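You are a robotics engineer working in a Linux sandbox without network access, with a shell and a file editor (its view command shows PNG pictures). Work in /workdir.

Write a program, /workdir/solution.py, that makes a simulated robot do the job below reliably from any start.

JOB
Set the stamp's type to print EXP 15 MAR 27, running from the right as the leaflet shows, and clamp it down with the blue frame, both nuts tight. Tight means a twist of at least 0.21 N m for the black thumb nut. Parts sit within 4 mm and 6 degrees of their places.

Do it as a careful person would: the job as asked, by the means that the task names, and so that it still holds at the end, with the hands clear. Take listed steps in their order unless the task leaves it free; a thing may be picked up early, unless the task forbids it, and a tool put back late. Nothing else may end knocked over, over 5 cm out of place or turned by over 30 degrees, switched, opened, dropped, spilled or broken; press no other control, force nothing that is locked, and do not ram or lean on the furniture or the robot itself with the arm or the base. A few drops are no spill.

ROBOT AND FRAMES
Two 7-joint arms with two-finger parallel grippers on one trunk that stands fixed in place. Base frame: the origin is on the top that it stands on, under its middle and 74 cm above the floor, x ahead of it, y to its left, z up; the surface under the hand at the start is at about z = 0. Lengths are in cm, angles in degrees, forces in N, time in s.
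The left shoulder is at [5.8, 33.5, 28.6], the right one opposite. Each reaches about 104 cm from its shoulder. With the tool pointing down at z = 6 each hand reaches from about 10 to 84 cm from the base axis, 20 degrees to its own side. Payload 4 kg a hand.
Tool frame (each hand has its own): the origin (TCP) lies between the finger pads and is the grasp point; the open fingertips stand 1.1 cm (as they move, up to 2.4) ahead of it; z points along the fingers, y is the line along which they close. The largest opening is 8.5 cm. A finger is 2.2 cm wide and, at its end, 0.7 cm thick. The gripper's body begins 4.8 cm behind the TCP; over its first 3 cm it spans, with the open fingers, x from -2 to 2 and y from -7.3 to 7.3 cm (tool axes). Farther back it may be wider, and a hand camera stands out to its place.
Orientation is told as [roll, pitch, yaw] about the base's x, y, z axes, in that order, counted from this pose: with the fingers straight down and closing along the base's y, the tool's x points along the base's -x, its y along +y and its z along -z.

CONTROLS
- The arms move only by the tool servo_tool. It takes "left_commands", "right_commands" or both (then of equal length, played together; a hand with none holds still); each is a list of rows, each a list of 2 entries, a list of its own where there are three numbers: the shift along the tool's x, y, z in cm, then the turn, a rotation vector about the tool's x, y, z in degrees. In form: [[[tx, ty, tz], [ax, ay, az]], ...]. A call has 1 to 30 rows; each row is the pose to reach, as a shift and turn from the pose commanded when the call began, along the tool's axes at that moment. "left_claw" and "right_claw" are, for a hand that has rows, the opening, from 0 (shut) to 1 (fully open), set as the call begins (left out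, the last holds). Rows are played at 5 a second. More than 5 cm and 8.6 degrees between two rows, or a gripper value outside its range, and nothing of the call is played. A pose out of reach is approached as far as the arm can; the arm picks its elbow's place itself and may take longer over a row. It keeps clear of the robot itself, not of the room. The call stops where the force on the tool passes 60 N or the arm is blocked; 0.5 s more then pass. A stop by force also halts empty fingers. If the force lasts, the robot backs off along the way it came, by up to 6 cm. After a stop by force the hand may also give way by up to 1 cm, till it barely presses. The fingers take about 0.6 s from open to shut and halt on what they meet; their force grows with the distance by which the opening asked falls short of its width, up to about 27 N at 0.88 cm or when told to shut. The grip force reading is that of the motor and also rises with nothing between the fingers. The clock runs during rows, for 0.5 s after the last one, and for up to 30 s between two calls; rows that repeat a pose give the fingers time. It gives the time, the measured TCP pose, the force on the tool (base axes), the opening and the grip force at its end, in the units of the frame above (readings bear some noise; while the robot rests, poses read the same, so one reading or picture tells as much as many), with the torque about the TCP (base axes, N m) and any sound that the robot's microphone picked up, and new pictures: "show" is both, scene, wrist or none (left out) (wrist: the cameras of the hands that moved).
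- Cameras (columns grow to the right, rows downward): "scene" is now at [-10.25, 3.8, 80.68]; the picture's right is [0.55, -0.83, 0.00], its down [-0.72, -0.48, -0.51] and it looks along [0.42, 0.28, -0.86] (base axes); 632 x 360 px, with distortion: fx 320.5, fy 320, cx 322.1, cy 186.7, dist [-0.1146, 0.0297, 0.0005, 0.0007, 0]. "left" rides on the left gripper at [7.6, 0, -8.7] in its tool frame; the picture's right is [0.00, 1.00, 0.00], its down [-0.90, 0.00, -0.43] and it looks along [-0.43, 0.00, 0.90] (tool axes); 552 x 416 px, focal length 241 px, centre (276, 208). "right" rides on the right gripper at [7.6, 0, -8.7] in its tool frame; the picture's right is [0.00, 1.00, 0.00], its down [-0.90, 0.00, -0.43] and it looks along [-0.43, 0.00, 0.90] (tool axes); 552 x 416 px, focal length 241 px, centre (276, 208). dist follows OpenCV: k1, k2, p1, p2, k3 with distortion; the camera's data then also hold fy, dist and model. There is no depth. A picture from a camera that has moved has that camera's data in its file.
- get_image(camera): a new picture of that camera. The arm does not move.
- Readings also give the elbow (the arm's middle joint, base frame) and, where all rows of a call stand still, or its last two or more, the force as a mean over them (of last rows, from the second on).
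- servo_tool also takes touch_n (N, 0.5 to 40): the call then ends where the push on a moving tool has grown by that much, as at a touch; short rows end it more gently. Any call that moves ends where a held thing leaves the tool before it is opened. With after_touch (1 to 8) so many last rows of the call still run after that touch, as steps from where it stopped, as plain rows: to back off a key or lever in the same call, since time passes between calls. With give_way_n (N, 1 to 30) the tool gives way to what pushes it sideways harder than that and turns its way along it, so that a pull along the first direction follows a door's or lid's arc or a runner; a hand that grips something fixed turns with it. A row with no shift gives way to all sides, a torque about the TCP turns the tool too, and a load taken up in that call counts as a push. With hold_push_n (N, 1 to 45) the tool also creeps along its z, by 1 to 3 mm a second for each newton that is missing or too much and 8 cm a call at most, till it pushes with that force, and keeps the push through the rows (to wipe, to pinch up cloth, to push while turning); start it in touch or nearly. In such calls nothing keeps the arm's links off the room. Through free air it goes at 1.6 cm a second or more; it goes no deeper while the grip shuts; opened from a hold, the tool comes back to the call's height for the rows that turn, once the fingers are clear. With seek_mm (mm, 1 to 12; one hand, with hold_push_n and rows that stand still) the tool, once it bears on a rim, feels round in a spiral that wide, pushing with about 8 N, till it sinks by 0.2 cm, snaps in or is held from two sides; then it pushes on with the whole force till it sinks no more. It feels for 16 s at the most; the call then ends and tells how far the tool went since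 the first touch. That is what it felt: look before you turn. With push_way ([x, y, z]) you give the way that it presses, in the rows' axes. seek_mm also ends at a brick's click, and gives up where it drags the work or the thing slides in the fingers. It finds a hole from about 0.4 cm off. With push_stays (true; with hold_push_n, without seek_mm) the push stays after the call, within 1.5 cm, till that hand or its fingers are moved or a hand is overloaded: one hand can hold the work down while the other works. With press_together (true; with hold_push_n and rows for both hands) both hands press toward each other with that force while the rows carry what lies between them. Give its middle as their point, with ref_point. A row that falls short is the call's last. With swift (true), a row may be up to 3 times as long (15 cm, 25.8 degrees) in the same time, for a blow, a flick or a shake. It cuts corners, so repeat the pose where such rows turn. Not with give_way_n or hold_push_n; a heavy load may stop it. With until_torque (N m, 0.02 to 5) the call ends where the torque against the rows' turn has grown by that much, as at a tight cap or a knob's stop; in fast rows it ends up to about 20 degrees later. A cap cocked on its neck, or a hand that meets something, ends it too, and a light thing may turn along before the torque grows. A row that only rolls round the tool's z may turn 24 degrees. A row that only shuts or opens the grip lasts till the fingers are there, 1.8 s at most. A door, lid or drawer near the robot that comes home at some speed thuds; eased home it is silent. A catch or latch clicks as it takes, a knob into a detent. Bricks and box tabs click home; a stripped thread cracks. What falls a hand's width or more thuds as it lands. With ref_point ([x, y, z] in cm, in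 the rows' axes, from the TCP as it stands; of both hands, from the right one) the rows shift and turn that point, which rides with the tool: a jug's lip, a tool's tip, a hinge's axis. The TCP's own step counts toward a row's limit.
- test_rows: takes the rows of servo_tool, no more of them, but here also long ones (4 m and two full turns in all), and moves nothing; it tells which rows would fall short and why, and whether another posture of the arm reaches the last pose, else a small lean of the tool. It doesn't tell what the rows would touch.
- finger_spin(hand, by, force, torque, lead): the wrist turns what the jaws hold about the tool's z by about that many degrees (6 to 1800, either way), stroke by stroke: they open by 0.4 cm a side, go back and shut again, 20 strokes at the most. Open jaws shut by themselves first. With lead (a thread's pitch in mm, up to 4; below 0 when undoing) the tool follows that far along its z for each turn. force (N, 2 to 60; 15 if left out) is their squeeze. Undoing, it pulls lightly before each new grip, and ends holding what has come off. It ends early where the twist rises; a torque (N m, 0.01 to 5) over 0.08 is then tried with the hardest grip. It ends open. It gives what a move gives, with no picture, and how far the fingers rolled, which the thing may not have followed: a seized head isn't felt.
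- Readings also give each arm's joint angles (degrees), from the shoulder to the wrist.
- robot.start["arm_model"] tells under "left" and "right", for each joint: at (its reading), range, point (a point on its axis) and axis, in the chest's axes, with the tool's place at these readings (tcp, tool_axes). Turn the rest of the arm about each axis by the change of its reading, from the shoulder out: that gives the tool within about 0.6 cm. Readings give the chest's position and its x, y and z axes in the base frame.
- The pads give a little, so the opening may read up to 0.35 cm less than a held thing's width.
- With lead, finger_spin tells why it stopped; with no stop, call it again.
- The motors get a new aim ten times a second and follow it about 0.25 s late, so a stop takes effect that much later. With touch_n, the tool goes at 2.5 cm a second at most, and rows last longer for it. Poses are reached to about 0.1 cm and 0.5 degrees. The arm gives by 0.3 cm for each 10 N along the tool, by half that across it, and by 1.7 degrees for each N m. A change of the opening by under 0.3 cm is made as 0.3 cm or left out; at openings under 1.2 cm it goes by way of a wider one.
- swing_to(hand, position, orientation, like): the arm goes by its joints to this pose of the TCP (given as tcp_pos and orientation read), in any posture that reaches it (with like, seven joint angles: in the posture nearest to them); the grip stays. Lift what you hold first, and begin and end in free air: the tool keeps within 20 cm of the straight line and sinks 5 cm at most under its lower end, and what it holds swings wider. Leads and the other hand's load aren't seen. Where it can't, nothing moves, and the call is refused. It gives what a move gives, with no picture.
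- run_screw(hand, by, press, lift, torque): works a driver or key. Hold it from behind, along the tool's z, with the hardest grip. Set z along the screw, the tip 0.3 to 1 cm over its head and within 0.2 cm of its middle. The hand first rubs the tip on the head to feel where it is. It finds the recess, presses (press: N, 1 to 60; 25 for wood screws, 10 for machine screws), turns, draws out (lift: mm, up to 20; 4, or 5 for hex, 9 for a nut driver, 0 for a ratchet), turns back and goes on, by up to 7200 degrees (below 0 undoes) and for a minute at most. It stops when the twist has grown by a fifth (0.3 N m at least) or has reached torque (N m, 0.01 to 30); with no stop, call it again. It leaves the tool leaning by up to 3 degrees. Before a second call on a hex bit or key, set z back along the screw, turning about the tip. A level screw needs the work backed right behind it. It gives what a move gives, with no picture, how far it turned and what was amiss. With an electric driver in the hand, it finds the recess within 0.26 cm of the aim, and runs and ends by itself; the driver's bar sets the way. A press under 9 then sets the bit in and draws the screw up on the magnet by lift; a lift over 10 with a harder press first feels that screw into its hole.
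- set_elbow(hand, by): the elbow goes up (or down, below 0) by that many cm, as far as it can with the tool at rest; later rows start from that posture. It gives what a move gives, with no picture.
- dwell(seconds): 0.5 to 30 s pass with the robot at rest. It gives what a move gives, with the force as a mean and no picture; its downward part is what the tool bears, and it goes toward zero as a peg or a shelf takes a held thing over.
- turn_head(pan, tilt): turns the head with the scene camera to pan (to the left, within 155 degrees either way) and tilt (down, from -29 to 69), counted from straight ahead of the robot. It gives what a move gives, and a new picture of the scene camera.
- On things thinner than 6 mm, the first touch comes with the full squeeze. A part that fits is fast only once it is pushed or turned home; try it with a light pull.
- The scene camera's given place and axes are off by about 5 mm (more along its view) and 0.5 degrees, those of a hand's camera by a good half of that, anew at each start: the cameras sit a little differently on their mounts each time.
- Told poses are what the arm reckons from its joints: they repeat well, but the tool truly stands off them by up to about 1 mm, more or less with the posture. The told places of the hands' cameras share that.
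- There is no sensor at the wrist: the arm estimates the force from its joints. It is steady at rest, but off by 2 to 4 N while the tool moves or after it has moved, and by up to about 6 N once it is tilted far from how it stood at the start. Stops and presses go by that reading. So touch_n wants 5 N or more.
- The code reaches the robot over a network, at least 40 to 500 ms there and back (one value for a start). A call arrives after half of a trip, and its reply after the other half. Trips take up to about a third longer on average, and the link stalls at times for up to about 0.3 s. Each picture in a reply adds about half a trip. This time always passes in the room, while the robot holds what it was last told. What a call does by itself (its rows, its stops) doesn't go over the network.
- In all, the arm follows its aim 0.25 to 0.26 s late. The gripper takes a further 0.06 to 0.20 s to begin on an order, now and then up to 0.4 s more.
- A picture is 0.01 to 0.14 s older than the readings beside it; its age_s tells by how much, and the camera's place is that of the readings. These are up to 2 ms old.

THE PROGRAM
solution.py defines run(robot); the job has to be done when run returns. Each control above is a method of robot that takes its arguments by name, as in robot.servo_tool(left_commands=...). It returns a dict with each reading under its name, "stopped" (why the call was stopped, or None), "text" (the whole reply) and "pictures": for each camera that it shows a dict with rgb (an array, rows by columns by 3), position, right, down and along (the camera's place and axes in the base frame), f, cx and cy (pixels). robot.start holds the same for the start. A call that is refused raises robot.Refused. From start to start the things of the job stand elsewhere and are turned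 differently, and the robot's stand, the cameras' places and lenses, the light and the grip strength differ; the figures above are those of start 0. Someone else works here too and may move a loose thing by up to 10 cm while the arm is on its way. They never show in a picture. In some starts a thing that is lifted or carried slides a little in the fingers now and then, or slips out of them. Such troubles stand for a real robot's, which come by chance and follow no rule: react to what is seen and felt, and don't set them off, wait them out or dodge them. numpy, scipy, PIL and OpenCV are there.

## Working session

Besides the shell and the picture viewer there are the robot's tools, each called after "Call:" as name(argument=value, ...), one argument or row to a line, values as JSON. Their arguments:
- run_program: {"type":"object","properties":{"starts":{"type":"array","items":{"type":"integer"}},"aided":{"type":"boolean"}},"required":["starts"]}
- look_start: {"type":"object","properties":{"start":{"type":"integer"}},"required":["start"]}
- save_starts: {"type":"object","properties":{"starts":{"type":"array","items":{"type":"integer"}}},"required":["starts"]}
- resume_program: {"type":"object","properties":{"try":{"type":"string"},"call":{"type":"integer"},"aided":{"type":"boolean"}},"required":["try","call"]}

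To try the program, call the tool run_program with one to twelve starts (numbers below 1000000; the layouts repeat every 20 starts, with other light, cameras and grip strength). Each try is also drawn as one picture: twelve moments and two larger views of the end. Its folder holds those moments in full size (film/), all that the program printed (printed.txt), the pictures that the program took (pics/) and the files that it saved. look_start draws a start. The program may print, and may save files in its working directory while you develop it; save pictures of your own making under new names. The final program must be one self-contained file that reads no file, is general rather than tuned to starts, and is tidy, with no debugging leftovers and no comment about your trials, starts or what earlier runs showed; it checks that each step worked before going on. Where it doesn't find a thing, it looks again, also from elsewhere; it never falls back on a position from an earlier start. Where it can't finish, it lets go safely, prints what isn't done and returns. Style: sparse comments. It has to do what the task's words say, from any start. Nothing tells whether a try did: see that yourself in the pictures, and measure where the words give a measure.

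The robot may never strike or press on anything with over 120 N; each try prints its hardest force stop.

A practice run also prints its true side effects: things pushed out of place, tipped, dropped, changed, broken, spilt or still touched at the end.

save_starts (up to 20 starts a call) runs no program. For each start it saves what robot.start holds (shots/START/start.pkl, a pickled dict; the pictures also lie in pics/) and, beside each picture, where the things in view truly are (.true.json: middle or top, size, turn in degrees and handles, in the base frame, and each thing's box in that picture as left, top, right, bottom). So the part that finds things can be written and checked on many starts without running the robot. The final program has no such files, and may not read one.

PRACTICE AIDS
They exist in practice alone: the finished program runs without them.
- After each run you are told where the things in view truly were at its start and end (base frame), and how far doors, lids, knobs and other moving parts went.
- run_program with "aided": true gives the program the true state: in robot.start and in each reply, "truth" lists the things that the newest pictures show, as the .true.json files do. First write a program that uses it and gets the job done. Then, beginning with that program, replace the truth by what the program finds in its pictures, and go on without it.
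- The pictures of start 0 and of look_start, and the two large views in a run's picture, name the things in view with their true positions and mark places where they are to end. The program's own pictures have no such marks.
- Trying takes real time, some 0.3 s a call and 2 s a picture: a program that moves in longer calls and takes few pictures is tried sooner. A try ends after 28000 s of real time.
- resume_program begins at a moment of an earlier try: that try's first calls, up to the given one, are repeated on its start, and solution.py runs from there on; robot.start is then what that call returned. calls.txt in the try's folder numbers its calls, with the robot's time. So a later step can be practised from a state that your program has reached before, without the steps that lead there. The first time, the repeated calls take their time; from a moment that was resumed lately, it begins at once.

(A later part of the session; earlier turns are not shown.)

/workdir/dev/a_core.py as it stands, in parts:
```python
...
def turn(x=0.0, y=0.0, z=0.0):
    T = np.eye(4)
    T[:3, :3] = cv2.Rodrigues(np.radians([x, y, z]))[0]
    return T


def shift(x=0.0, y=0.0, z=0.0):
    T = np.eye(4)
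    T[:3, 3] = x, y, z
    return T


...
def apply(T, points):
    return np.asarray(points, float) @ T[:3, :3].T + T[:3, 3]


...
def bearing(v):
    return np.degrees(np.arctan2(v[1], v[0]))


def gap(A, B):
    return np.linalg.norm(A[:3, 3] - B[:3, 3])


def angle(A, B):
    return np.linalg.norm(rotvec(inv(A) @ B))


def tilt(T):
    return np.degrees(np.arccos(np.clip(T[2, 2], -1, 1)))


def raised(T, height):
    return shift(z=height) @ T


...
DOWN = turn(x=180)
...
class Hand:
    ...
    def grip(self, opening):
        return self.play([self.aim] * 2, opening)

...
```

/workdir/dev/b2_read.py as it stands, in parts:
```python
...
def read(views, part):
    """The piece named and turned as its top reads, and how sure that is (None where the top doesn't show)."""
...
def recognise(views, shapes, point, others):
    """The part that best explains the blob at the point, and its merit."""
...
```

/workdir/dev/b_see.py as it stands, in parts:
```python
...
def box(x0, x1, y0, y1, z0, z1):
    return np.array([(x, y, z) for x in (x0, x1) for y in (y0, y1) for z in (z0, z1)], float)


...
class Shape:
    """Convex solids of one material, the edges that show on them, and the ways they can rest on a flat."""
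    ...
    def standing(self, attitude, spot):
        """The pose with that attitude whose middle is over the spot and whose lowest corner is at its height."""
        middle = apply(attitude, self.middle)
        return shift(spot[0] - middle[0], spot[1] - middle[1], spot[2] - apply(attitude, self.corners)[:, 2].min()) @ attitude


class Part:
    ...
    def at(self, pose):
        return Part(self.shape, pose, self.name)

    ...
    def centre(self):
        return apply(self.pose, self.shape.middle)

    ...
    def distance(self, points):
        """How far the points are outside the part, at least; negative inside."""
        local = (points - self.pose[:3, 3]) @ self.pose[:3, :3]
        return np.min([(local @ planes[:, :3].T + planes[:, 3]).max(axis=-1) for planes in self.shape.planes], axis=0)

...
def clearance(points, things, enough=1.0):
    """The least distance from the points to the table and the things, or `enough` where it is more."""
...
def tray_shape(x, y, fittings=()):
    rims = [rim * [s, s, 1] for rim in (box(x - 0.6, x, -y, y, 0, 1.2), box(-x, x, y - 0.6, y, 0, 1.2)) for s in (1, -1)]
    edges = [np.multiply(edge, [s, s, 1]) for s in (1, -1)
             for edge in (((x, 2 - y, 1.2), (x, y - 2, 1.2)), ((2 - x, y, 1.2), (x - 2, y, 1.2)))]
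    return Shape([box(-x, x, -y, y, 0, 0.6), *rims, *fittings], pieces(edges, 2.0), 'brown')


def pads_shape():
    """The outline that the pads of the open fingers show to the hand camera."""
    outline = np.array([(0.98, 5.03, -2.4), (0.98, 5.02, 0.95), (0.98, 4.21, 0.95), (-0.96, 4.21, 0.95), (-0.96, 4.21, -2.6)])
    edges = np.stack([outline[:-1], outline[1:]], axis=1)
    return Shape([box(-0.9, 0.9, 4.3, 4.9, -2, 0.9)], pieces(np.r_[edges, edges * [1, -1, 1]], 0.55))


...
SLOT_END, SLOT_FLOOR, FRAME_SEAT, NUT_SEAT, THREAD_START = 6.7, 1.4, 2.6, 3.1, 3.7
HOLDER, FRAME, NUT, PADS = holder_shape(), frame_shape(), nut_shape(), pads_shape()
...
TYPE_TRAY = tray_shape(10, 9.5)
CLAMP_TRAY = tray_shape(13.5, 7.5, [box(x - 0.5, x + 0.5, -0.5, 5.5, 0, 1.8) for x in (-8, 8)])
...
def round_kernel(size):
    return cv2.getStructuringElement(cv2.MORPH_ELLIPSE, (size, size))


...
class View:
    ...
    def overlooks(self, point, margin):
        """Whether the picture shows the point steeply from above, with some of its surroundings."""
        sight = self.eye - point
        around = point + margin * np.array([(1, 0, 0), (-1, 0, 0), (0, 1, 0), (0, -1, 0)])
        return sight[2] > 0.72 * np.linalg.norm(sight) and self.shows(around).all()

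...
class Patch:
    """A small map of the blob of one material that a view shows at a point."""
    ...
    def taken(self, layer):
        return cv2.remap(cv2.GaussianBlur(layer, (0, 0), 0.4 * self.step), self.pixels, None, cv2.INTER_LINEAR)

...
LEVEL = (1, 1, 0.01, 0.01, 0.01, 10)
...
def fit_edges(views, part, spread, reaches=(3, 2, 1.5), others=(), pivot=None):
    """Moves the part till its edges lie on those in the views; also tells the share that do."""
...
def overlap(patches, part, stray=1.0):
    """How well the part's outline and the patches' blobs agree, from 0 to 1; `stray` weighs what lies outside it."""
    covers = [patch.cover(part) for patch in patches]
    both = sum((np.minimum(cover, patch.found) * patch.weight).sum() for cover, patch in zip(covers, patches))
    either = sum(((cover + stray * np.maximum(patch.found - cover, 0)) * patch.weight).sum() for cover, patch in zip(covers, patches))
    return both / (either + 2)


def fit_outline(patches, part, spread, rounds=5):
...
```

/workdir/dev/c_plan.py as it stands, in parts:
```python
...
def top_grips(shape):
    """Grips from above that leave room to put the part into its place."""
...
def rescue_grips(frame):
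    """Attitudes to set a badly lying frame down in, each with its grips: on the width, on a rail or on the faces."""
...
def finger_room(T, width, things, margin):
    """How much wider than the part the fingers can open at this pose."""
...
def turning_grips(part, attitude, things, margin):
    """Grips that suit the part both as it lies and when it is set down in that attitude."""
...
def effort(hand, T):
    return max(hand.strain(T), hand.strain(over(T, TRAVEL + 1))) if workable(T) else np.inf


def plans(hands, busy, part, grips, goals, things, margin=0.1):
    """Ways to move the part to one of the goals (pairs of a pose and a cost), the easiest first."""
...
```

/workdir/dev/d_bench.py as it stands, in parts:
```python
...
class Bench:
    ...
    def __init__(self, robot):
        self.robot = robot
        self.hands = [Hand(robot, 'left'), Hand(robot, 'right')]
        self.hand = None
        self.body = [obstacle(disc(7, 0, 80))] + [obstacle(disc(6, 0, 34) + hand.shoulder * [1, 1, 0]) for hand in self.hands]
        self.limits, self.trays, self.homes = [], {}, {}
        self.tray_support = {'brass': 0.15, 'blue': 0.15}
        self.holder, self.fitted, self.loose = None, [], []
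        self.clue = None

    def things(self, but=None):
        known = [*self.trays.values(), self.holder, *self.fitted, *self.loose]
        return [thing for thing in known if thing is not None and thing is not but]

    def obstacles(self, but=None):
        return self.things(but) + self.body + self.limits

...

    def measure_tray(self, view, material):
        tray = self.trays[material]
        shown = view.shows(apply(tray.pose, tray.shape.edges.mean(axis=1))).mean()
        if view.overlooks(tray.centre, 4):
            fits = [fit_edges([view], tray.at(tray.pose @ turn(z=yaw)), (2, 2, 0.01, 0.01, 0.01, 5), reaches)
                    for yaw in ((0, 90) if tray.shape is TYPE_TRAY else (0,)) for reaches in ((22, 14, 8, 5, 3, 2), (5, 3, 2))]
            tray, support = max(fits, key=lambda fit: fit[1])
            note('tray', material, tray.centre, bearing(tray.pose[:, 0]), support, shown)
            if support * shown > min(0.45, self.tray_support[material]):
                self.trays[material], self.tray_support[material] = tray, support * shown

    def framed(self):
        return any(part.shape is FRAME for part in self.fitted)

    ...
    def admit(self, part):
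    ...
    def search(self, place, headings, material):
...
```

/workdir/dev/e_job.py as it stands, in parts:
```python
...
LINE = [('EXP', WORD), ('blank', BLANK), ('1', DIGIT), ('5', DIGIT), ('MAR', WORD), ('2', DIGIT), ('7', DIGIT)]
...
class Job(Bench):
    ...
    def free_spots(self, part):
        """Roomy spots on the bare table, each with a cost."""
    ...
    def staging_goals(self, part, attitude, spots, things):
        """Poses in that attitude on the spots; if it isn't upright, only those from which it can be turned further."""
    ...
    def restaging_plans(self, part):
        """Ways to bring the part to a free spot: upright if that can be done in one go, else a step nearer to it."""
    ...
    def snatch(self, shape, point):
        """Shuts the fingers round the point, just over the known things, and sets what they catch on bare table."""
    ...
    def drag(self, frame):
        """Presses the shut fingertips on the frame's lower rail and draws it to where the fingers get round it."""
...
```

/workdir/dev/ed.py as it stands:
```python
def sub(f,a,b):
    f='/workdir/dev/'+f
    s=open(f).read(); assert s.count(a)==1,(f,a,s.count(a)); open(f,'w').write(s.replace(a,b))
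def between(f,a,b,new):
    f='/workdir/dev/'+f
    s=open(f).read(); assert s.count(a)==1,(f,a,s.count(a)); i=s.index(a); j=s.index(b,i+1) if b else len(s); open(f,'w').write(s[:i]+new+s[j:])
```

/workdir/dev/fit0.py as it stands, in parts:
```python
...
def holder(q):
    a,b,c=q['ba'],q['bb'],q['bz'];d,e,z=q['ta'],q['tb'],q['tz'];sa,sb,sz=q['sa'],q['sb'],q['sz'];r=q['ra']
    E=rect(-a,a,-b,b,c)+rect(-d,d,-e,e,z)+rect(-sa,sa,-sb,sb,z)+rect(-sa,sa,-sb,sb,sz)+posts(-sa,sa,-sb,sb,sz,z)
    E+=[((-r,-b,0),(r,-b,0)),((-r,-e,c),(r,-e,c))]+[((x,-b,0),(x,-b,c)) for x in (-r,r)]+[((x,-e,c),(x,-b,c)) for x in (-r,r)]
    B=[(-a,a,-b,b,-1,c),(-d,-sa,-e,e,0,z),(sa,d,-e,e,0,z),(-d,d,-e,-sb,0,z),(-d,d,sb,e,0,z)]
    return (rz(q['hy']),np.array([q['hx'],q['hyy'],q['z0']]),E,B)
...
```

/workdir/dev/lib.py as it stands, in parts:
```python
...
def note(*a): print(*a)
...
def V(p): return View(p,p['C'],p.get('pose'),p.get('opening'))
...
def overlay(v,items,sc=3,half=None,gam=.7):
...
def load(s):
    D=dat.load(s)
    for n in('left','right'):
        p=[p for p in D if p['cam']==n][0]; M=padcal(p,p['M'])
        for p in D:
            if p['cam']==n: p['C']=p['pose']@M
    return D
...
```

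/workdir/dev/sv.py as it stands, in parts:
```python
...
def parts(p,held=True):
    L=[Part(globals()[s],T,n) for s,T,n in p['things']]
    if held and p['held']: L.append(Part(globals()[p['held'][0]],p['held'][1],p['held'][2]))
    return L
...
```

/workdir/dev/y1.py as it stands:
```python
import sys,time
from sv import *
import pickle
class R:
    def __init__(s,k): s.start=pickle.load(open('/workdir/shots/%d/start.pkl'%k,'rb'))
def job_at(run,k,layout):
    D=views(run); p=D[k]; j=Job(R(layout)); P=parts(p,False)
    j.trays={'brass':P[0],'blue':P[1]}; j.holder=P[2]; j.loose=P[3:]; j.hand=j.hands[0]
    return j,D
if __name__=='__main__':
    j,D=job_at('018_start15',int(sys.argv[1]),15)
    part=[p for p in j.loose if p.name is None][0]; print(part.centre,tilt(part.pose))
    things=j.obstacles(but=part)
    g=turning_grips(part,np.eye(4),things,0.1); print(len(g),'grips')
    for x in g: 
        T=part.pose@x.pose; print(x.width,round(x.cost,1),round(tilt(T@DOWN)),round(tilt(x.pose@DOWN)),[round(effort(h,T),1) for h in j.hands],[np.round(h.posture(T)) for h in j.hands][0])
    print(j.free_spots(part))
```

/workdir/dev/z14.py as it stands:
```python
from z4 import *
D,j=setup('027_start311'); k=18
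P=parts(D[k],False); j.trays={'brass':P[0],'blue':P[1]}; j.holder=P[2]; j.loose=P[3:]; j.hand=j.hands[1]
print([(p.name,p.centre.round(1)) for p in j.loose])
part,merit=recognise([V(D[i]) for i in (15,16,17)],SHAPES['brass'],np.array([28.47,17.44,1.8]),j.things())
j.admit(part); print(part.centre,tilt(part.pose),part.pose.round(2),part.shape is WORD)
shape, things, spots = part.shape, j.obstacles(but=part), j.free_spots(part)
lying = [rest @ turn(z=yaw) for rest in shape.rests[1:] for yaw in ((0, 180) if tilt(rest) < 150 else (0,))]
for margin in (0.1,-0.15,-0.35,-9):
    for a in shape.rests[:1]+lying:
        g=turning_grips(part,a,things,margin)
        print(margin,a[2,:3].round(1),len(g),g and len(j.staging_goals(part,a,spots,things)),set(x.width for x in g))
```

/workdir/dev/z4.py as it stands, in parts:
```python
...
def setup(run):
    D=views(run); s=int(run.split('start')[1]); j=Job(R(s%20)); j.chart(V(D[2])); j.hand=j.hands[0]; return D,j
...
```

```bash
cd /workdir/dev; cat > z16.py <<'E'
# Monte Carlo of the rescue planner: z16.py seed count
from z4 import *
import re,collections
rng=np.random.default_rng(int(sys.argv[1])); B=[]
for run in ('027_start311','027_start302','027_start316','027_start309','027_start307','027_start303'):
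    L=open('/workdir/runs/%s/log.txt'%run).read().split('\n')
    k=[int(m[1]) for l in L[:next(i for i,l in enumerate(L) if '* confirm' in l)] for m in [re.search(r'LOOK(\d+)',l)] if m][-1]
    D,j=setup(run); B.append((run,j,parts(D[k],False))); del D
def chain(j,part,name,n):
    edge = SLOT_END - sum(p.shape.size[0] for p in j.fitted); place=j.holder.pose@shift(edge-part.shape.size[0]/2-.2,0,SLOT_FLOOR); out=[]
    for step in range(8):
        j.loose.append(part)
        if tilt(part.pose)<8 and next(plans(j.hands,j.hand,part,top_grips(part.shape),[(place,0)],j.obstacles(but=part)),None): return True,out
        p=next(j.restaging_plans(part),None)
        j.loose.remove(part)
        if not p: return False,out
        j.hand=p.hand; j.staged.append(p.goal); part=part.at(p.goal); out.append(round(tilt(p.goal)))
    return False,out
for it in range(int(sys.argv[2])):
    run,j,P=B[rng.integers(len(B))]; n=rng.integers(7); name,shape=LINE[n]
    j.trays={'brass':P[0],'blue':P[1]}; j.holder=P[2]; j.staged=[]; j.fitted=[]; e=SLOT_END
    for nm,s in LINE[:n]: j.fitted.append(Part(s,j.holder.pose@shift(e-s.size[0]/2,0,SLOT_FLOOR),nm)); e-=s.size[0]
    j.loose=[p for p in P[3:] if p.name not in [x for x,_ in LINE[:n+1]]]
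    r=rng.integers(4); a=shape.rests[r]@turn(z=180*rng.integers(2)); where=rng.choice(['tray','tray','table'])
    for _ in range(999):
        if where=='tray': s=apply(P[0].pose,[rng.uniform(-9,9),rng.uniform(-9,9),.6])
        else: s=apply(P[2].pose,[rng.uniform(-17,12),rng.uniform(-8,8),0]); s[2]=0
        part=Part(shape,shape.standing(turn(z=rng.uniform(0,360))@a,s),name if r==0 else None)
        pts=apply(raised(part.pose,.12),shape.edges.reshape(-1,3))
        if clearance(pts,j.obstacles())>0.02 and all(part.distance(t.corners).min()>0 for t in j.things()): break
    u=rng.random(); j.hand=j.hands[int(u<.5)]
    if len(sys.argv)>3 and str(it) not in sys.argv[3:]: continue
    t=time.time(); ok,out=chain(j,part,name,n)
    print(sys.argv[1],it,'OK ' if ok else 'BAD',run[-3:],name,'rest',r,where,part.centre.round(1),out,'%.0fs'%(time.time()-t),flush=True)
E
export OMP_NUM_THREADS=1 OPENBLAS_NUM_THREADS=1; (timeout 560 python z16.py 1 150 > /tmp/m1.txt 2>&1 &) ; timeout 560 python z16.py 2 150 > /tmp/m2.txt 2>&1; sleep 5; cat /tmp/m1.txt /tmp/m2.txt | grep -c OK; grep -h -v OK /tmp/m1.txt /tmp/m2.txt
```

```text
298
1 16 BAD 311 2 rest 2 table [25.1  8.9  1.1] [] 4s
2 86 BAD 311 5 rest 2 table [ 29.3 -13.2   1.1] [] 5s
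```

```bash
cd /workdir/dev; python - <<'E'
from ed import *
sub('z16.py',"for t in j.things()): break","for t in j.things()) and min(t.distance(pts).min() for t in j.loose+[j.holder]+([P[0]] if where=='table' else []))<0.4: break")
E
export OMP_NUM_THREADS=1 OPENBLAS_NUM_THREADS=1; (timeout 560 python z16.py 3 200 > /tmp/m1.txt 2>&1 &) ; timeout 560 python z16.py 4 200 > /tmp/m2.txt 2>&1; sleep 5; cat /tmp/m1.txt /tmp/m2.txt | grep -c OK; grep -h -v OK /tmp/m1.txt /tmp/m2.txt; cat /tmp/m1.txt /tmp/m2.txt | grep OK | sed 's/.*rest \(.\).*\] \[/\1 [/; s/ [0-9]*s$//' | sort | uniq -c
```

```text
392
3 6 BAD 302 5 rest 2 tray [31.4 39.4  1.7] [] 7s
3 48 BAD 302 1 rest 2 tray [25.2 38.5  1.7] [] 4s
3 73 BAD 302 1 rest 2 tray [20.5 26.8  1.7] [] 6s
3 112 BAD 303 EXP rest 2 tray [22.8 34.3  1.7] [] 3s
3 126 BAD 303 blank rest 2 table [21.2  6.2  1.1] [] 3s
3 135 BAD 311 2 rest 2 tray [26.5 26.1  1.7] [] 3s
4 112 BAD 311 1 rest 2 table [ 29.1 -11.6   1.1] [] 4s
4 152 BAD 302 5 rest 2 tray [31.7 40.4  1.7] [] 12s
     64 0 [0]
     35 0 []
     13 1 [0]
     94 1 [90, 0]
      7 2 [0]
     48 2 [102, 0]
      6 2 [105, 0]
      1 2 [180, 180, 90, 0]
     11 2 [180, 90, 0]
     14 2 [90, 0]
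     22 3 [102, 0]
      3 3 [105, 0]
     25 3 [180, 102, 0]
      3 3 [180, 105, 0]
      2 3 [180, 180, 90, 0]
     22 3 [180, 90, 0]
     22 3 [90, 0]
```

```bash
cd /workdir/dev; python - <<'E'
from ed import *
between('e_job.py','    def staging_goals(self','    def snatch(self','''    def staging_goals(self, part, attitude, spots, things):
        """Poses in that attitude on the spots; one that isn't upright is not used twice."""
        shape, used = part.shape, self.staged if tilt(attitude) > 1 and part.shape is not FRAME else []
        goals = [(shape.standing(turn(z=yaw) @ attitude, spot), cost) for spot, cost in spots for yaw in range(0, 360, 30)]
        return [(goal, cost) for goal, cost in goals
                if clearance(apply(raised(goal, 0.5), shape.edges.reshape(-1, 3)), things) > 0.45
                and not any(gap(goal, pose) < 8 and angle(goal, pose) < 40 for pose in used)]

    def onward_goals(self, part, attitude, goals, things):
        """Those of the goals that are upright, or from which the part can be turned further that way."""
        if tilt(attitude) < 1:
            return goals
        shape = part.shape
        further = shape.rests[:1] if tilt(attitude) < 150 else shape.rests[1:-1]
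        onward = [grip for rest in further for grip in turning_grips(part.at(shape.standing(attitude, (0, 0, 0))), rest, [], 0.1)
                  if tilt(rest @ grip.pose @ DOWN) < 55]

        def handy(T, width):
            return (min(effort(hand, T) for hand in self.hands) < 2.5
                    and all(finger_room(shift(x, y) @ T, width, things, 0.1) > 1 for x, y in product((0.7, -0.7), repeat=2)))

        return [(goal, cost) for goal, cost in goals if any(handy(goal @ grip.pose, grip.width) for grip in onward[:12])]

    def restaging_plans(self, part):
        """Ways to bring the part to a free spot: upright in one go, else a step nearer to that, else as it lies."""
        shape, things, spots = part.shape, self.obstacles(but=part), self.free_spots(part)
        if shape is FRAME:
            for attitude, grips in rescue_grips(part):
                yield from plans(self.hands, self.hand, part, grips, self.staging_goals(part, attitude, spots, things), things)
            return
        lying = [rest @ turn(z=yaw) for rest in shape.rests[1:] for yaw in ((0, 180) if tilt(rest) < 150 else (0,))]
        lying.sort(key=lambda attitude: (tilt(attitude) > 150, -attitude[2, :3] @ part.pose[2, :3]))
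        choices = [(shape.rests[0], True)]
        if tilt(part.pose) > 30:
            choices += [(attitude, True) for attitude in lying] + [(lying[0], False)]
        for margin, (attitude, onward) in product((0.1, -0.15, -0.35), choices):
            if grips := turning_grips(part, attitude, things, margin):
                goals = self.staging_goals(part, attitude, spots, things)
                goals = self.onward_goals(part, attitude, goals, things) if onward else goals
                yield from plans(self.hands, self.hand, part, grips, goals, things, margin)

''')
E
export OMP_NUM_THREADS=1 OPENBLAS_NUM_THREADS=1; (python z16.py 3 200 6 48 73 112 126 135 > /tmp/m1.txt 2>&1 &) ; python z16.py 4 200 112 152; sleep 30; cat /tmp/m1.txt; cat >> z14.py <<'E'
exec(open('z16.py').read().split('def chain')[1].split('for it in')[0].join(['def chain','']))
j.loose.remove(part); print(chain(j,part,'EXP',0))
E
python z14.py | tail -1
```

```text
4 112 OK  311 1 rest 2 table [ 29.1 -11.6   1.1] [102, 102, 180, 90, 0] 9s
4 152 OK  302 5 rest 2 tray [31.7 40.4  1.7] [102, 102, 0] 5s
3 6 OK  302 5 rest 2 tray [31.4 39.4  1.7] [102, 102, 0] 6s
3 48 OK  302 1 rest 2 tray [25.2 38.5  1.7] [102, 102, 0] 3s
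3 73 OK  302 1 rest 2 tray [20.5 26.8  1.7] [102, 102, 0] 3s
3 112 OK  303 EXP rest 2 tray [22.8 34.3  1.7] [102, 90, 0] 7s
3 126 OK  303 blank rest 2 table [21.2  6.2  1.1] [105, 105, 105, 180, 90, 0] 14s
3 135 OK  311 2 rest 2 tray [26.5 26.1  1.7] [102, 180, 90, 0] 10s
(True, [102, 90, 0])
```

```bash
cd /workdir/dev; python - <<'E'
s=open('z16.py').read()
a=s.index('    for _ in range(999):'); b=s.index('    u=rng.random()')
s=s[:a]+'''    obs=j.things()
    def sep(part):
        pts=apply(part.pose,shape.edges.reshape(-1,3)); pts=np.r_[pts,part.corners]
        return min(clearance(pts,obs),min(part.distance(apply(t.pose,t.shape.edges.reshape(-1,3))).min() for t in obs if t.shape not in (TYPE_TRAY,CLAMP_TRAY)))
    for _ in range(999):
        t=obs[rng.choice([0,0,2,2,2,rng.integers(2,len(obs)),rng.integers(2,len(obs))])]
        e=apply(t.pose,t.shape.edges[rng.integers(len(t.shape.edges))].mean(0)); s=e+[*rng.uniform(-1.5,1.5,2),0]
        att=turn(z=rng.uniform(0,360))@turn(*(np.eye(3)[rng.integers(2)]*rng.uniform(10,50)*rng.choice([-1,1])))@a
        part=Part(shape,shape.standing(att,(*s[:2],4.5)),name)
        for st in (.5,.1,.02):
            while sep(part.at(raised(part.pose,-st)))>0: part=part.at(raised(part.pose,-st))
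        # stable-ish: contacts on both sides of the centre
        pts=np.r_[apply(part.pose,shape.edges.reshape(-1,3)),part.corners]
        c=pts[np.min([pts[:,2]]+[o.distance(pts) for o in obs],axis=0)<.1]
        q=np.vstack([apply(o.pose,o.shape.edges.reshape(-1,3)) for o in obs]); c=np.r_[c,q[part.distance(q)<.1]]
        d=(c-part.centre)[:,:2]
        if len(d)>1 and (d@d.T).min()<-.1 and np.ptp(c[:,2])>.4: break
    if tilt(part.pose)>50: part.name=None
    where='on'+str(obs.index(t))+' tilt %.0f'%tilt(part.pose)
'''+s[b:]
open('z17.py','w').write(s)
E
export OMP_NUM_THREADS=1 OPENBLAS_NUM_THREADS=1; (timeout 560 python z17.py 5 200 > /tmp/m1.txt 2>&1 &) ; timeout 560 python z17.py 6 200 > /tmp/m2.txt 2>&1; sleep 5; cat /tmp/m1.txt /tmp/m2.txt | grep -c OK; grep -h -v OK /tmp/m1.txt /tmp/m2.txt
```

```text
393
5 6 BAD 307 5 rest 2 on9 tilt 99 [28.  26.9  1.8] [] 1s
5 29 BAD 309 7 rest 3 on10 tilt 142 [28.7 23.5  2.1] [] 3s
5 80 BAD 307 blank rest 0 on2 tilt 44 [29.  -0.5  1.6] [] 2s
6 10 BAD 302 7 rest 1 on0 tilt 90 [25.8 43.8  1.3] [] 5s
6 53 BAD 311 blank rest 2 on2 tilt 128 [20.9 -9.5  1.3] [] 3s
6 81 BAD 302 1 rest 1 on0 tilt 139 [39.4 38.3  1.4] [] 2s
6 155 BAD 309 blank rest 1 on0 tilt 90 [20.9 25.7  2.2] [] 1s
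```

```bash
cd /workdir/dev; cat > z18.py <<'E'
from z4 import *
import re
run='026_start195'; D,j=setup(run)
L=open('/workdir/runs/%s/log.txt'%run).read().split('\n'); k=0; cases=[]
for l in L:
    m=re.search(r'LOOK(\d+)',l)
    if m: k=int(m[1])
    m=re.search(r'inspect (\d) \(None \[(.*)\] (\S+) (\S+)\) (\S+)',l)
    if m: cases.append((k,int(m[1]),np.array(m[2].split(),float)))
k,n,c=cases[-1]
P=parts(D[k],False); j.trays={'brass':P[0],'blue':P[1]}; j.holder=P[2]; j.fitted=P[3:10]; j.loose=[p for p in P[10:] if p.shape is not FRAME]
frame,merit=recognise([V(D[i]) for i in range(k-n+1,k+1)],[FRAME],c,j.things()); j.admit(frame); j.loose.remove(frame)
print(k,frame.pose.round(2),merit); print([(t.centre.round(1),round(bearing(t.pose[:,0]))) for t in P[:3]])
things=j.obstacles(); outline = apply(frame.pose, FRAME.edges.reshape(-1, 3)); level= shift(*frame.centre[:2]) @ turn(z=bearing(frame.pose[:3, 0]))
along, across, _ = level[:3, :3].T
for way in (across,-across,along,-along): print(way.round(1),[round(clearance(outline+s*way,things),2) for s in range(9)])
j.travel=lambda *a:False; j.drag(frame)
cv2.imwrite('/tmp/v.png',overlay(V(D[k-2]),P[:3]+[frame],2)[...,::-1])
E
python z18.py
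```

```text
108 [[ 0.99 -0.1   0.05 22.08]
 [ 0.1   0.97 -0.21 -8.44]
 [-0.02  0.21  0.98  0.65]
 [ 0.    0.    0.    1.  ]] 0.995547187010888
[(array([22. , 31.4,  0.6]), 90), (array([ 22.5, -17.7,   0.9]), 2), (array([21.7, -3. ,  2.3]), -171)]
[-0.1  1.   0. ] [np.float64(-0.3), np.float64(-0.35), np.float64(-1.24), np.float64(-1.24), np.float64(-1.24), np.float64(-1.21), np.float64(-1.21), np.float64(-1.05), np.float64(-1.05)]
[ 0.1 -1.  -0. ] [np.float64(-0.3), np.float64(-0.3), np.float64(-0.3), np.float64(-0.43), np.float64(-0.5), np.float64(-0.48), np.float64(-0.45), np.float64(-0.47), np.float64(-0.49)]
[1.  0.1 0. ] [np.float64(-0.3), np.float64(-0.3), np.float64(-0.29), np.float64(-0.29), np.float64(-0.29), np.float64(-0.29), np.float64(-0.76), np.float64(-1.39), np.float64(-1.86)]
[-1.  -0.1 -0. ] [np.float64(-0.3), np.float64(-0.3), np.float64(-0.3), np.float64(-0.3), np.float64(-0.3), np.float64(-0.3), np.float64(-0.3), np.float64(-0.3), np.float64(-0.3)]
drag [22.161 -9.057  3.338] []
```

View /tmp/v.png

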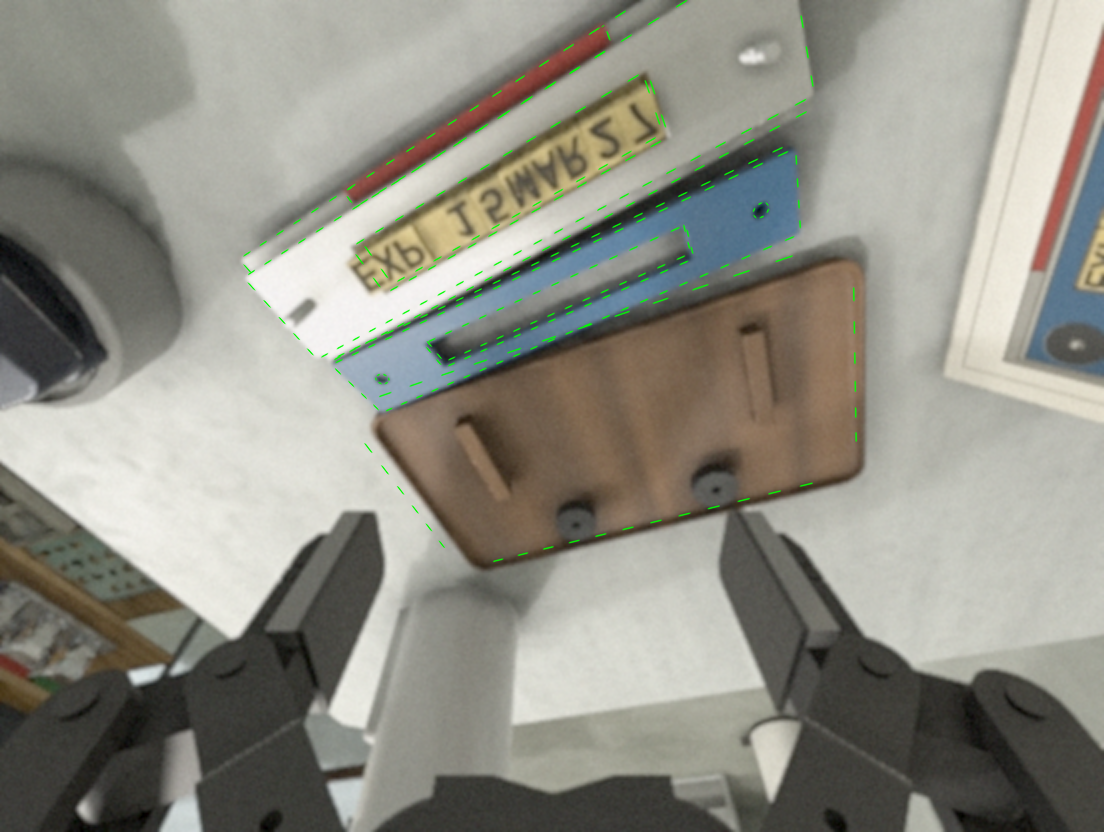

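```bash
cd /workdir/dev; python - <<'E'
import glob,json,collections
S=collections.Counter()
for f in glob.glob('/workdir/shots/*/pics/*.true.json'):
    d=json.load(open(f)); d=d if isinstance(d,list) else d.get('things',d)
    for t in d:
        if 'tray' in t['name']: S[t['name'],str(t.get('size'))]+=1
print(S)
E
grep -n 'tray' ../runs/026_start195/log.txt | cut -c1-120 | awk 'NR<12 || NR%6==0' | head -30; for r in ../runs/027*; do echo $r; grep -E '(T .* tray|\* tray)' $r/log.txt | head -7; done | cut -c1-90
```

```text
Counter({('type tray', '[20.0, 19.0, 1.2]'): 60, ('clamp tray', '[15.0, 27.0, 1.8]'): 45})
15:  T clamp tray [23.2, -18.6, 0.9] -88.0 0
16:  T type tray [22.0, 31.3, 0.6] -90.0 0
34:  * tray brass [21.97 31.38 0.60] 90.34 0.50 1.00
357:  * tray blue [22.49 -17.77 0.90] 1.72 0.53 0.97
377:  T clamp tray [23.2, -18.7, 0.9] -88.0 0
387:  * tray blue [22.54 -17.69 0.90] 1.86 0.54 0.97
399:  * tray blue [22.51 -17.73 0.90] 1.92 0.56 1.00
411:  * tray blue [22.50 -17.71 0.90] 1.78 0.52 1.00
423:  * tray blue [22.51 -17.71 0.90] 1.91 0.56 1.00
435:  * tray blue [22.50 -17.75 0.90] 1.90 0.56 1.00
447:  * tray blue [22.53 -17.70 0.90] 1.80 0.58 1.00
459:  * tray blue [22.48 -17.71 0.90] 1.83 0.56 1.00
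531:  * tray blue [22.51 -17.71 0.90] 1.90 0.54 1.00
603:  * tray blue [22.48 -17.72 0.90] 1.86 0.53 1.00
../runs/027_start302
  T clamp tray [24.7, -18.3, 0.9] -90.0 0
  T type tray [28.3, 32.4, 0.6] -91.0 0
  * tray brass [28.19 32.91 0.60] 179.46 0.50 1.00
  * tray blue [24.50 -18.12 0.90] -0.34 0.47 0.97
  * tray blue [24.77 -18.36 0.90] -0.49 0.70 0.97
../runs/027_start303
  T clamp tray [22.1, -17.6, 0.9] -83.0 0
  T type tray [27.0, 31.3, 0.6] -90.0 0
  * tray brass [27.11 31.24 0.60] 89.55 0.57 1.00
  * tray blue [23.30 -17.29 0.90] 6.98 0.61 0.97
  * tray blue [23.29 -17.45 0.90] 7.26 0.69 0.94
../runs/027_start307
  T clamp tray [22.1, -19.0, 0.9] -92.0 0
  T type tray [29.5, 32.4, 0.6] -88.0 0
  * tray brass [29.81 32.44 0.60] 92.92 0.62 1.00
  * tray brass [29.66 32.66 0.60] -178.03 0.53 1.00
  T type tray [28.9, 32.1, 0.6] -89.0 0
  * tray blue [22.04 -19.13 0.90] -1.77 0.71 0.97
  * tray blue [22.11 -19.10 0.90] -2.01 0.58 0.97
../runs/027_start309
  T type tray [29.4, 22.8, 0.6] -81.0 0
  T clamp tray [27.8, -28.1, 0.9] -91.0 0
  * tray brass [29.93 23.31 0.60] -170.51 0.66 0.91
  * tray blue [27.83 -27.66 0.90] -1.02 0.39 0.97
  * tray blue [27.83 -28.06 0.90] -0.64 0.66 1.00
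../runs/027_start311
  T clamp tray [30.0, -28.2, 0.9] -90.0 0
  T type tray [27.0, 21.3, 0.6] -90.0 0
  * tray brass [26.46 20.95 0.60] 179.98 0.50 0.88
  * tray brass [27.00 21.67 0.60] -179.86 0.69 0.97
  * tray brass [27.64 20.95 0.60] -179.81 0.73 0.62
  * tray brass [27.66 20.99 0.60] 179.92 0.64 0.81
  * tray brass [27.07 21.46 0.60] -90.33 0.73 0.75
../runs/027_start312
  T type tray [27.0, 31.3, 0.6] -90.0 0
  T clamp tray [25.5, -19.0, 0.9] -78.0 0
  * tray brass [27.24 32.15 0.60] 89.85 0.64 1.00
  * tray blue [25.52 -18.96 0.90] 12.15 0.82 0.94
  * tray blue [25.60 -18.95 0.90] 12.19 0.70 0.94
  * tray blue [25.54 -18.97 0.90] 12.26 0.70 0.94
../runs/027_start314
  T clamp tray [25.8, -28.9, 0.9] -92.0 0
  T type tray [28.9, 21.6, 0.6] -92.0 0
  * tray brass [28.99 21.79 0.60] 88.94 0.39 0.88
  * tray blue [25.36 -28.84 0.90] -2.31 0.43 0.94
  * tray blue [25.42 -28.93 0.90] -2.64 0.78 0.97
../runs/027_start316
  T clamp tray [26.5, -38.6, 0.9] -95.0 0
  T type tray [27.0, 11.3, 0.6] -90.0 0
  * tray brass [27.04 11.26 0.60] 90.12 0.62 0.88
  * tray brass [27.12 11.14 0.60] 89.97 0.73 0.72
  * tray blue [26.50 -38.63 0.90] -4.67 0.76 0.94
  * tray blue [26.48 -38.60 0.90] -4.80 0.76 0.94
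```

```bash
cd /workdir/dev; cat > z19.py <<'E'
from z4 import *
import re,lib
lib.note=lambda *a:None
res=[]
for d in sorted(glob.glob('/workdir/runs/02[2-9]_*'))[int(sys.argv[1])::2]:
    run=d.split('/')[-1]; L=open(d+'/log.txt').read().split('\n'); k=0; cases=[]
    for l in L:
        m=re.search(r'LOOK(\d+)',l)
        if m: k=int(m[1])
        m=re.search(r'\* tray (\w+)',l)
        if m and sum(c[1]==m[1] for c in cases)<2: cases.append((k,m[1]))
    D,j=setup(run); first=dict(j.trays)
    for k,mat in cases:
        p=D[k]; t=p['truth'].get('type tray' if mat=='brass' else 'clamp tray')
        if not t: continue
        res.append((run,k,mat,{x:p[x] for x in p if x not in('png','truth','rgb')}|{'png':p['png']},first[mat].pose,t))
import pickle; pickle.dump(res,open('/tmp/trays%s.pkl'%sys.argv[1],'wb')); print(len(res))
E
export OMP_NUM_THREADS=1 OPENBLAS_NUM_THREADS=1; python z19.py 0 & python z19.py 1; wait
cat > z20.py <<'E'
from z4 import *
import lib
R_=pickle.load(open('/tmp/trays0.pkl','rb'))+pickle.load(open('/tmp/trays1.pkl','rb'))
E=[]
for run,k,mat,p,pose,t in R_:
    p['rgb']=cv2.imdecode(p['png'],1); view=V(p); del p['rgb']
    tray=Part(TYPE_TRAY if mat=='brass' else CLAMP_TRAY,pose)
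    def err(q):
        dy=(bearing(q.pose[:,0])-t['yaw']-90*(mat=='blue')+90)%180-90
        return np.linalg.norm(q.centre[:2]-t['centre'][:2]),abs(dy)
    yaws=((0, 90) if tray.shape is TYPE_TRAY else (0,))
    a,sa=max([fit_edges([view], tray.at(tray.pose @ turn(z=yaw)), (2, 2, 0.01, 0.01, 0.01, 5), reaches) for yaw in yaws for reaches in ((22, 14, 8, 5, 3, 2), (5, 3, 2))],key=lambda f:f[1])
    pa=[Patch(view,'brown',tray.centre,tray.shape.radius+2,[])]
    fs=[fit_outline(pa,tray.at(tray.pose@turn(z=yaw)),LEVEL,8) for yaw in yaws]
    b=max(fs,key=lambda q:overlap(pa,q))
    c,sc=max([fit_edges([view],q,(.3,.3,.01,.01,.01,1),(4,3,2)) for q in fs],key=lambda f:f[1])
    E.append([*err(tray),*err(a),*err(b),*err(c),overlap(pa,b),sc])
    if max(E[-1][4],E[-1][6])>.5: print(run,k,mat,np.round(E[-1],2))
E=np.array(E); print(len(E)); print(np.percentile(E,[5,50,90,100],axis=0))
E
python z20.py
```

```text
78
77
022_start44 4 brass [ 0.62  0.56  0.72 89.94  0.05  0.11  0.59 89.99  0.9   0.55]
023_start61 4 brass [ 0.66  0.18  0.71 89.84  0.07  0.06  0.67 89.86  0.89  0.53]
023_start63 4 brass [ 0.16  0.16  0.35 89.77  0.09  0.15  0.6  89.97  0.91  0.37]
024_start88 4 brass [ 1.39  0.35  0.21  0.2   0.11  0.34  0.67 89.91  0.89  0.55]
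024_start88 17 brass [ 1.39  0.35  0.79  0.03  0.06  0.42  0.64 89.88  0.91  0.59]
024_start88 22 blue [2.   0.34 0.23 0.58 0.81 0.21 0.98 0.46 0.6  0.83]
025_start184 4 brass [ 0.14  0.22  0.35 89.07  0.1   0.01  0.72 89.32  0.89  0.37]
027_start307 4 brass [ 1.28  0.44  0.32  0.92  0.04  0.49  0.7  89.27  0.89  0.32]
027_start307 6 brass [ 1.28  0.44  0.48  0.37  0.08  0.65  0.63 89.57  0.87  0.49]
023_start66 4 brass [ 1.26  0.33  0.29  0.27  0.04  0.12  0.64 89.51  0.89  0.3 ]
023_start68 4 brass [ 0.68  0.34  0.65 89.95  0.05  0.32  0.63 89.82  0.91  0.57]
023_start70 4 brass [ 0.93  0.26  0.79 89.75  0.09  0.02  0.7  89.4   0.88  0.57]
024_start90 4 brass [ 1.01  0.49  1.38 89.85  0.02  0.12  0.63 89.86  0.87  0.61]
024_start90 6 brass [ 1.01  0.49  0.67  0.01  0.1   0.01  0.67 89.9   0.8   0.52]
024_start90 30 blue [1.57 0.33 0.12 0.41 0.84 0.75 1.01 0.33 0.58 0.77]
025_start183 4 brass [ 0.24  0.1   0.75 89.55  0.05  0.25  0.68 89.88  0.89  0.41]
026_start183 4 brass [ 0.27  0.12  0.76 89.76  0.04  0.3   0.69 89.67  0.89  0.41]
155
[[ 0.153  0.032  0.044  0.027  0.022  0.021  0.027  0.027  0.615  0.337]
 [ 0.749  0.331  0.28   0.33   0.084  0.242  0.115  0.288  0.889  0.528]
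 [ 1.308  0.646  0.825 89.766  0.199  0.591  0.597 89.368  0.927  0.763]
 [ 1.999  1.285  1.864 89.98   0.845  1.757  1.01  89.988  0.947  0.862]]
```

```bash
cd /workdir/dev; cat > z20.py <<'E'
from z4 import *
import lib
R_=pickle.load(open('/tmp/trays0.pkl','rb'))+pickle.load(open('/tmp/trays1.pkl','rb'))
E=[]
for run,k,mat,p,pose,t in R_:
    p['rgb']=cv2.imdecode(p['png'],1); view=V(p); del p['rgb']
    tray=Part(TYPE_TRAY if mat=='brass' else CLAMP_TRAY,pose)
    def err(q):
        dy=(bearing(q.pose[:,0])-t['yaw']-90*(mat=='blue')+90)%180-90
        return np.linalg.norm(q.centre[:2]-t['centre'][:2]),abs(dy)
    t0=time.time()
    pa=Patch(view,'brown',tray.centre,tray.shape.radius+2,[]); r=[]
    for v in (0,1):
        if v: pa.weight*=1-cv2.dilate(pa.taken(np.maximum(view.layers['blue'],view.layers['brass'])),round_kernel(3))
        fs=[fit_outline([pa],tray.at(tray.pose@turn(z=yaw)),LEVEL,8) for yaw in (0,90)]
        b=max(fs,key=lambda q:overlap([pa],q)); r+=[*err(b),overlap([pa],b)]
    E.append([*err(tray),*r,time.time()-t0])
    if max(E[-1][2],E[-1][5])>.3 or E[-1][7]<.8: print(run,k,mat,np.round(E[-1],2))
E=np.array(E); print(len(E)); print(np.percentile(E,[0,5,50,90,100],axis=0))
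E
python z20.py
```

```text
024_start88 22 blue [2.   0.34 0.81 0.21 0.6  0.41 0.3  0.87 0.07]
024_start88 23 blue [2.   0.34 0.1  1.01 0.59 0.08 1.12 0.76 0.06]
024_start95 29 blue [1.28 0.26 0.17 0.22 0.51 0.22 0.09 0.75 0.06]
025_start180 34 blue [1.06 0.45 0.3  0.46 0.74 0.11 0.39 0.84 0.06]
026_start184 32 blue [0.23 0.4  0.32 1.11 0.89 0.45 0.79 0.93 0.06]
023_start68 21 blue [1.03 0.27 0.44 0.03 0.62 0.25 0.09 0.88 0.07]
024_start84 34 blue [0.27 0.59 0.5  1.76 0.85 0.51 1.1  0.89 0.07]
024_start90 30 blue [1.57 0.33 0.84 0.75 0.58 0.28 0.58 0.86 0.07]
024_start90 31 blue [1.57 0.33 0.14 0.2  0.57 0.19 0.48 0.76 0.07]
025_start195 40 blue [1.32 0.42 0.38 0.04 0.87 0.36 0.12 0.9  0.07]
155
[[0.043 0.    0.013 0.005 0.513 0.002 0.001 0.75  0.055]
 [0.153 0.032 0.022 0.021 0.615 0.021 0.027 0.843 0.055]
 [0.749 0.331 0.084 0.242 0.889 0.076 0.212 0.929 0.064]
 [1.308 0.646 0.199 0.591 0.927 0.18  0.611 0.961 0.069]
 [1.999 1.285 0.845 1.757 0.947 0.511 1.602 0.973 0.075]]
```

```bash
cd /workdir/dev; python - <<'E'
from ed import *
between('d_bench.py','    def measure_tray(self','    def framed(self','''    def measure_tray(self, view, material):
        tray = self.trays[material]
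        if view.overlooks(tray.centre, 4):
            patch = Patch(view, 'brown', tray.centre, tray.shape.radius + 2, [])
            contents = patch.taken(np.maximum(view.layers['blue'], view.layers['brass']))
            patch.weight *= 1 - cv2.dilate(contents, round_kernel(3))
            fits = [fit_outline([patch], tray.at(tray.pose @ turn(z=yaw)), LEVEL, rounds=8) for yaw in (0, 90)]
            tray = max(fits, key=partial(overlap, [patch]))
            note('tray', material, tray.centre, bearing(tray.pose[:, 0]), overlap([patch], tray))
            if overlap([patch], tray) > 0.7:
                self.trays[material] = tray

''')
sub('d_bench.py',"        self.tray_support = {'brass': 0.15, 'blue': 0.15}\n","")
between('b_see.py','    edges = [np.multiply(edge, [s, s, 1])','def pads_shape','''    return Shape([box(-x, x, -y, y, 0, 0.6), *rims, *fittings], material='brown')


''')
sub('z18.py',"frame,merit=","j.measure_tray(V(D[k-3]),'blue'); P[1]=j.trays['blue']\nframe,merit=")
sub('z18.py',"j.travel=","j.loose.append(frame); p=next(j.restaging_plans(frame),None); print(p); j.loose.remove(frame)\nj.travel=")
E
grep -n "\.edges" *_*.py | grep -v '^z\|^y' | cut -c1-170; python z18.py
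```

```text
b2_read.py:149:    outline = apply(part.pose, part.shape.edges.reshape(-1, 3))
b2_read.py:180:            afloat = abs(clearance(apply(part.pose, part.shape.edges.reshape(-1, 3)), others))
b_see.py:40:        self.solids, self.edges, self.material = solids, edges, material
b_see.py:123:    return Shape(HOLDER.solids + [solid + [0, 0, FRAME_SEAT] for solid in FRAME.solids], np.r_[HOLDER.edges, top])
b_see.py:382:        middles = apply(nudged(part, step, pivot).pose, part.shape.edges.mean(axis=1))
b_see.py:388:        ends = apply(current.pose, part.shape.edges).reshape(-1, 3)
b_see.py:397:                found.append((view, shown, *view.edges_near(pixels[:, 0], pixels[:, 1], reach)))
c_plan.py:138:        load = apply(inv(plan.grip.pose), part.shape.edges.reshape(-1, 3))
e_job.py:138:                if clearance(apply(raised(goal, 0.5), shape.edges.reshape(-1, 3)), things) > 0.45
e_job.py:190:        outline = apply(frame.pose, FRAME.edges.reshape(-1, 3))
tray blue [ 22.992 -18.637   0.9  ] 0.46885343028159027 0.9012797
108 [[ 0.99 -0.1   0.04 22.08]
 [ 0.1   0.97 -0.2  -8.24]
 [-0.02  0.2   0.98  0.75]
 [ 0.    0.    0.    1.  ]] 1.0082261869182068
[(array([22. , 31.4,  0.6]), 90), (array([ 23. , -18.6,   0.9]), 0), (array([21.7, -3. ,  2.3]), -171)]
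[-0.1  1.   0. ] [np.float64(-0.15), np.float64(-0.53), np.float64(-1.17), np.float64(-1.15), np.float64(-1.15), np.float64(-1.17), np.float64(-1.17), np.float64(-1.18), np.float64(-1.15)]
[ 0.1 -1.  -0. ] [np.float64(-0.15), np.float64(-0.3), np.float64(-0.29), np.float64(-0.49), np.float64(-0.41), np.float64(-0.32), np.float64(-0.3), np.float64(-0.46), np.float64(-0.39)]
[1.  0.1 0. ] [np.float64(-0.15), np.float64(-0.09), np.float64(-0.06), np.float64(0.04), np.float64(0.05), np.float64(0.07), np.float64(-0.7), np.float64(-1.33), np.float64(-1.85)]
[-1.  -0.1 -0. ] [np.float64(-0.15), np.float64(-0.24), np.float64(-0.24), np.float64(-0.24), np.float64(-0.24), np.float64(-0.24), np.float64(-0.24), np.float64(-0.25), np.float64(-0.27)]
None
drag [22.163 -8.859  3.455] [-5.968 -0.623 -0.   ]
```

```bash
cd /workdir/dev; cat mkf.py; cat faults.txt; cat f_faults.py | cut -c1-220; cat fm.sh fl.sh
```

```text
import sys
src='''

import os as _os, re as _re
_F = %s
def _faults():
    if 'faults' not in _S:
        key = tuple(round(v) for v in _S['job'].robot.start['left_tcp_pos'][:2]) + tuple(round(v) for v in _S['job'].robot.start['right_tcp_pos'][:2])
        _say('cwd', _os.getcwd(), key)
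        m = _re.search(r'start(\\d+)', _os.getcwd())
        _S['faults'] = list(_F.get(int(m[1]) if m else -1, _F.get('any', [])))
        print('faults', _S['faults'])
    return _S['faults']
def _pop(name, kinds):
    for f in _faults():
        if f[0] == name and f[1] in kinds:
            _faults().remove(f); note('FAULT', str(f)); return f
def _fool(self, f):
    c = self.holder.pose[:3, 3]
    self.shift_holder(Part(HOLDER, shift(f[2], f[3]) @ shift(*c) @ turn(z=f[4]) @ shift(*-c) @ self.holder.pose))
_bo = Job.bring_over
def _bring(self, goal, aside=(0, 0)):
    f = _pop(self.held.name, ('drop', 'fool'))
    if f and f[1] == 'drop':
        T = lifted(self.held.at(goal @ shift(*f[3])), self.grip)
        T = self.hand.between(self.hand.aim, T, [f[2]])[0]
        self.hand.move(raised(T @ turn(*f[4]), 0.02 * np.linalg.norm(f[4])))
        self.hand.grip(self.grip.width + 2); self.hand.grip(0)
        self.check_hold()
    elif f:
        local = inv(self.holder.pose) @ goal
        _fool(self, f); goal = self.holder.pose @ local
    return _bo(self, goal, aside)
Job.bring_over = _bring
_ti = Job.tighten
def _tighten(self, x):
    f = _pop('tighten', ('fool',))
    if f: _fool(self, f)
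    _ti(self, x)
    if x < 0 and _pop('again', ('tighten',)): _ti(self, -x)
Job.tighten = _tighten
'''%open('/workdir/dev/faults.txt').read().strip()
open('/workdir/dev/f_faults.py','w').write(src)
{183:[('frame','drop',0.75,(0,0),(0,0,0)),('nut','drop',0.8,(0,0),(25,0,0))],
 184:[('frame','drop',0.45,(0,0),(0,0,0)),('frame','drop',0.5,(0,0),(0,0,0))],
 185:[('frame','drop',0.6,(0,0),(0,0,0))],
 198:[('frame','drop',0.75,(0,0),(0,0,0))],
 188:[('frame','drop',1.0,(-3,0),(0,0,0)),('frame','drop',1.0,(0,2),(0,0,0))],
 181:[('frame','drop',0.6,(0,0),(0,0,0)),('frame','drop',1.0,(-4,0),(0,0,0)),('frame','drop',1.0,(0,-1.5),(30,0,0))],
 195:[('frame','drop',0.62,(0,0),(0,0,0))],
 196:[('frame','drop',0.5,(0,0),(0,0,0))]}


import os as _os, re as _re
_F = {183:[('frame','drop',0.75,(0,0),(0,0,0)),('nut','drop',0.8,(0,0),(25,0,0))],
 184:[('frame','drop',0.45,(0,0),(0,0,0)),('frame','drop',0.5,(0,0),(0,0,0))],
 185:[('frame','drop',0.6,(0,0),(0,0,0))],
 198:[('frame','drop',0.75,(0,0),(0,0,0))],
 188:[('frame','drop',1.0,(-3,0),(0,0,0)),('frame','drop',1.0,(0,2),(0,0,0))],
 181:[('frame','drop',0.6,(0,0),(0,0,0)),('frame','drop',1.0,(-4,0),(0,0,0)),('frame','drop',1.0,(0,-1.5),(30,0,0))],
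 195:[('frame','drop',0.62,(0,0),(0,0,0))],
 196:[('frame','drop',0.5,(0,0),(0,0,0))]}
def _faults():
    if 'faults' not in _S:
        key = tuple(round(v) for v in _S['job'].robot.start['left_tcp_pos'][:2]) + tuple(round(v) for v in _S['job'].robot.start['right_tcp_pos'][:2])
        _say('cwd', _os.getcwd(), key)
        m = _re.search(r'start(\d+)', _os.getcwd())
        _S['faults'] = list(_F.get(int(m[1]) if m else -1, _F.get('any', [])))
        print('faults', _S['faults'])
    return _S['faults']
def _pop(name, kinds):
    for f in _faults():
        if f[0] == name and f[1] in kinds:
            _faults().remove(f); note('FAULT', str(f)); return f
def _fool(self, f):
    c = self.holder.pose[:3, 3]
    self.shift_holder(Part(HOLDER, shift(f[2], f[3]) @ shift(*c) @ turn(z=f[4]) @ shift(*-c) @ self.holder.pose))
_bo = Job.bring_over
def _bring(self, goal, aside=(0, 0)):
    f = _pop(self.held.name, ('drop', 'fool'))
    if f and f[1] == 'drop':
        T = lifted(self.held.at(goal @ shift(*f[3])), self.grip)
        T = self.hand.between(self.hand.aim, T, [f[2]])[0]
        self.hand.move(raised(T @ turn(*f[4]), 0.02 * np.linalg.norm(f[4])))
        self.hand.grip(self.grip.width + 2); self.hand.grip(0)
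        self.check_hold()
    elif f:
        local = inv(self.holder.pose) @ goal
        _fool(self, f); goal = self.holder.pose @ local
    return _bo(self, goal, aside)
Job.bring_over = _bring
_ti = Job.tighten
def _tighten(self, x):
    f = _pop('tighten', ('fool',))
    if f: _fool(self, f)
    _ti(self, x)
    if x < 0 and _pop('again', ('tighten',)): _ti(self, -x)
Job.tighten = _tighten
#!/bin/bash
# events from FAULT on, with the calls between a confirm and its outcome
awk -v k=${3:-1} '/FAULT/{n++} n>=k' /workdir/runs/$1/log.txt | awk '/\* confirm frame/{c=1} /mishap|gripped|lowered/{c=0} c||/^  [*T]/' | grep -v -E "\* (tray|line|holder|blob)|T (one|two|five|seven|march|expiry|blank) " | sed -e 's/ J\[.*E\[[^]]*\]//' -e 's/servo //' | head -$2 | cut -c1-165
#!/bin/bash
# fl.sh run n-lines [from-fault-index]
awk -v k=${3:-1} '/FAULT/{n++} n>=k' /workdir/runs/$1/log.txt | grep -E "^\s+(\*|T)|LOOK|passed|blocked" | grep -v -E "\* tray|T (one|two|five|seven|march|expiry|blank) " | sed -e 's/ \[[^]]*\] F\[.*\] *LOOK/ LOOK/' -e 's/servo //' | head -$2 | cut -c1-150
```

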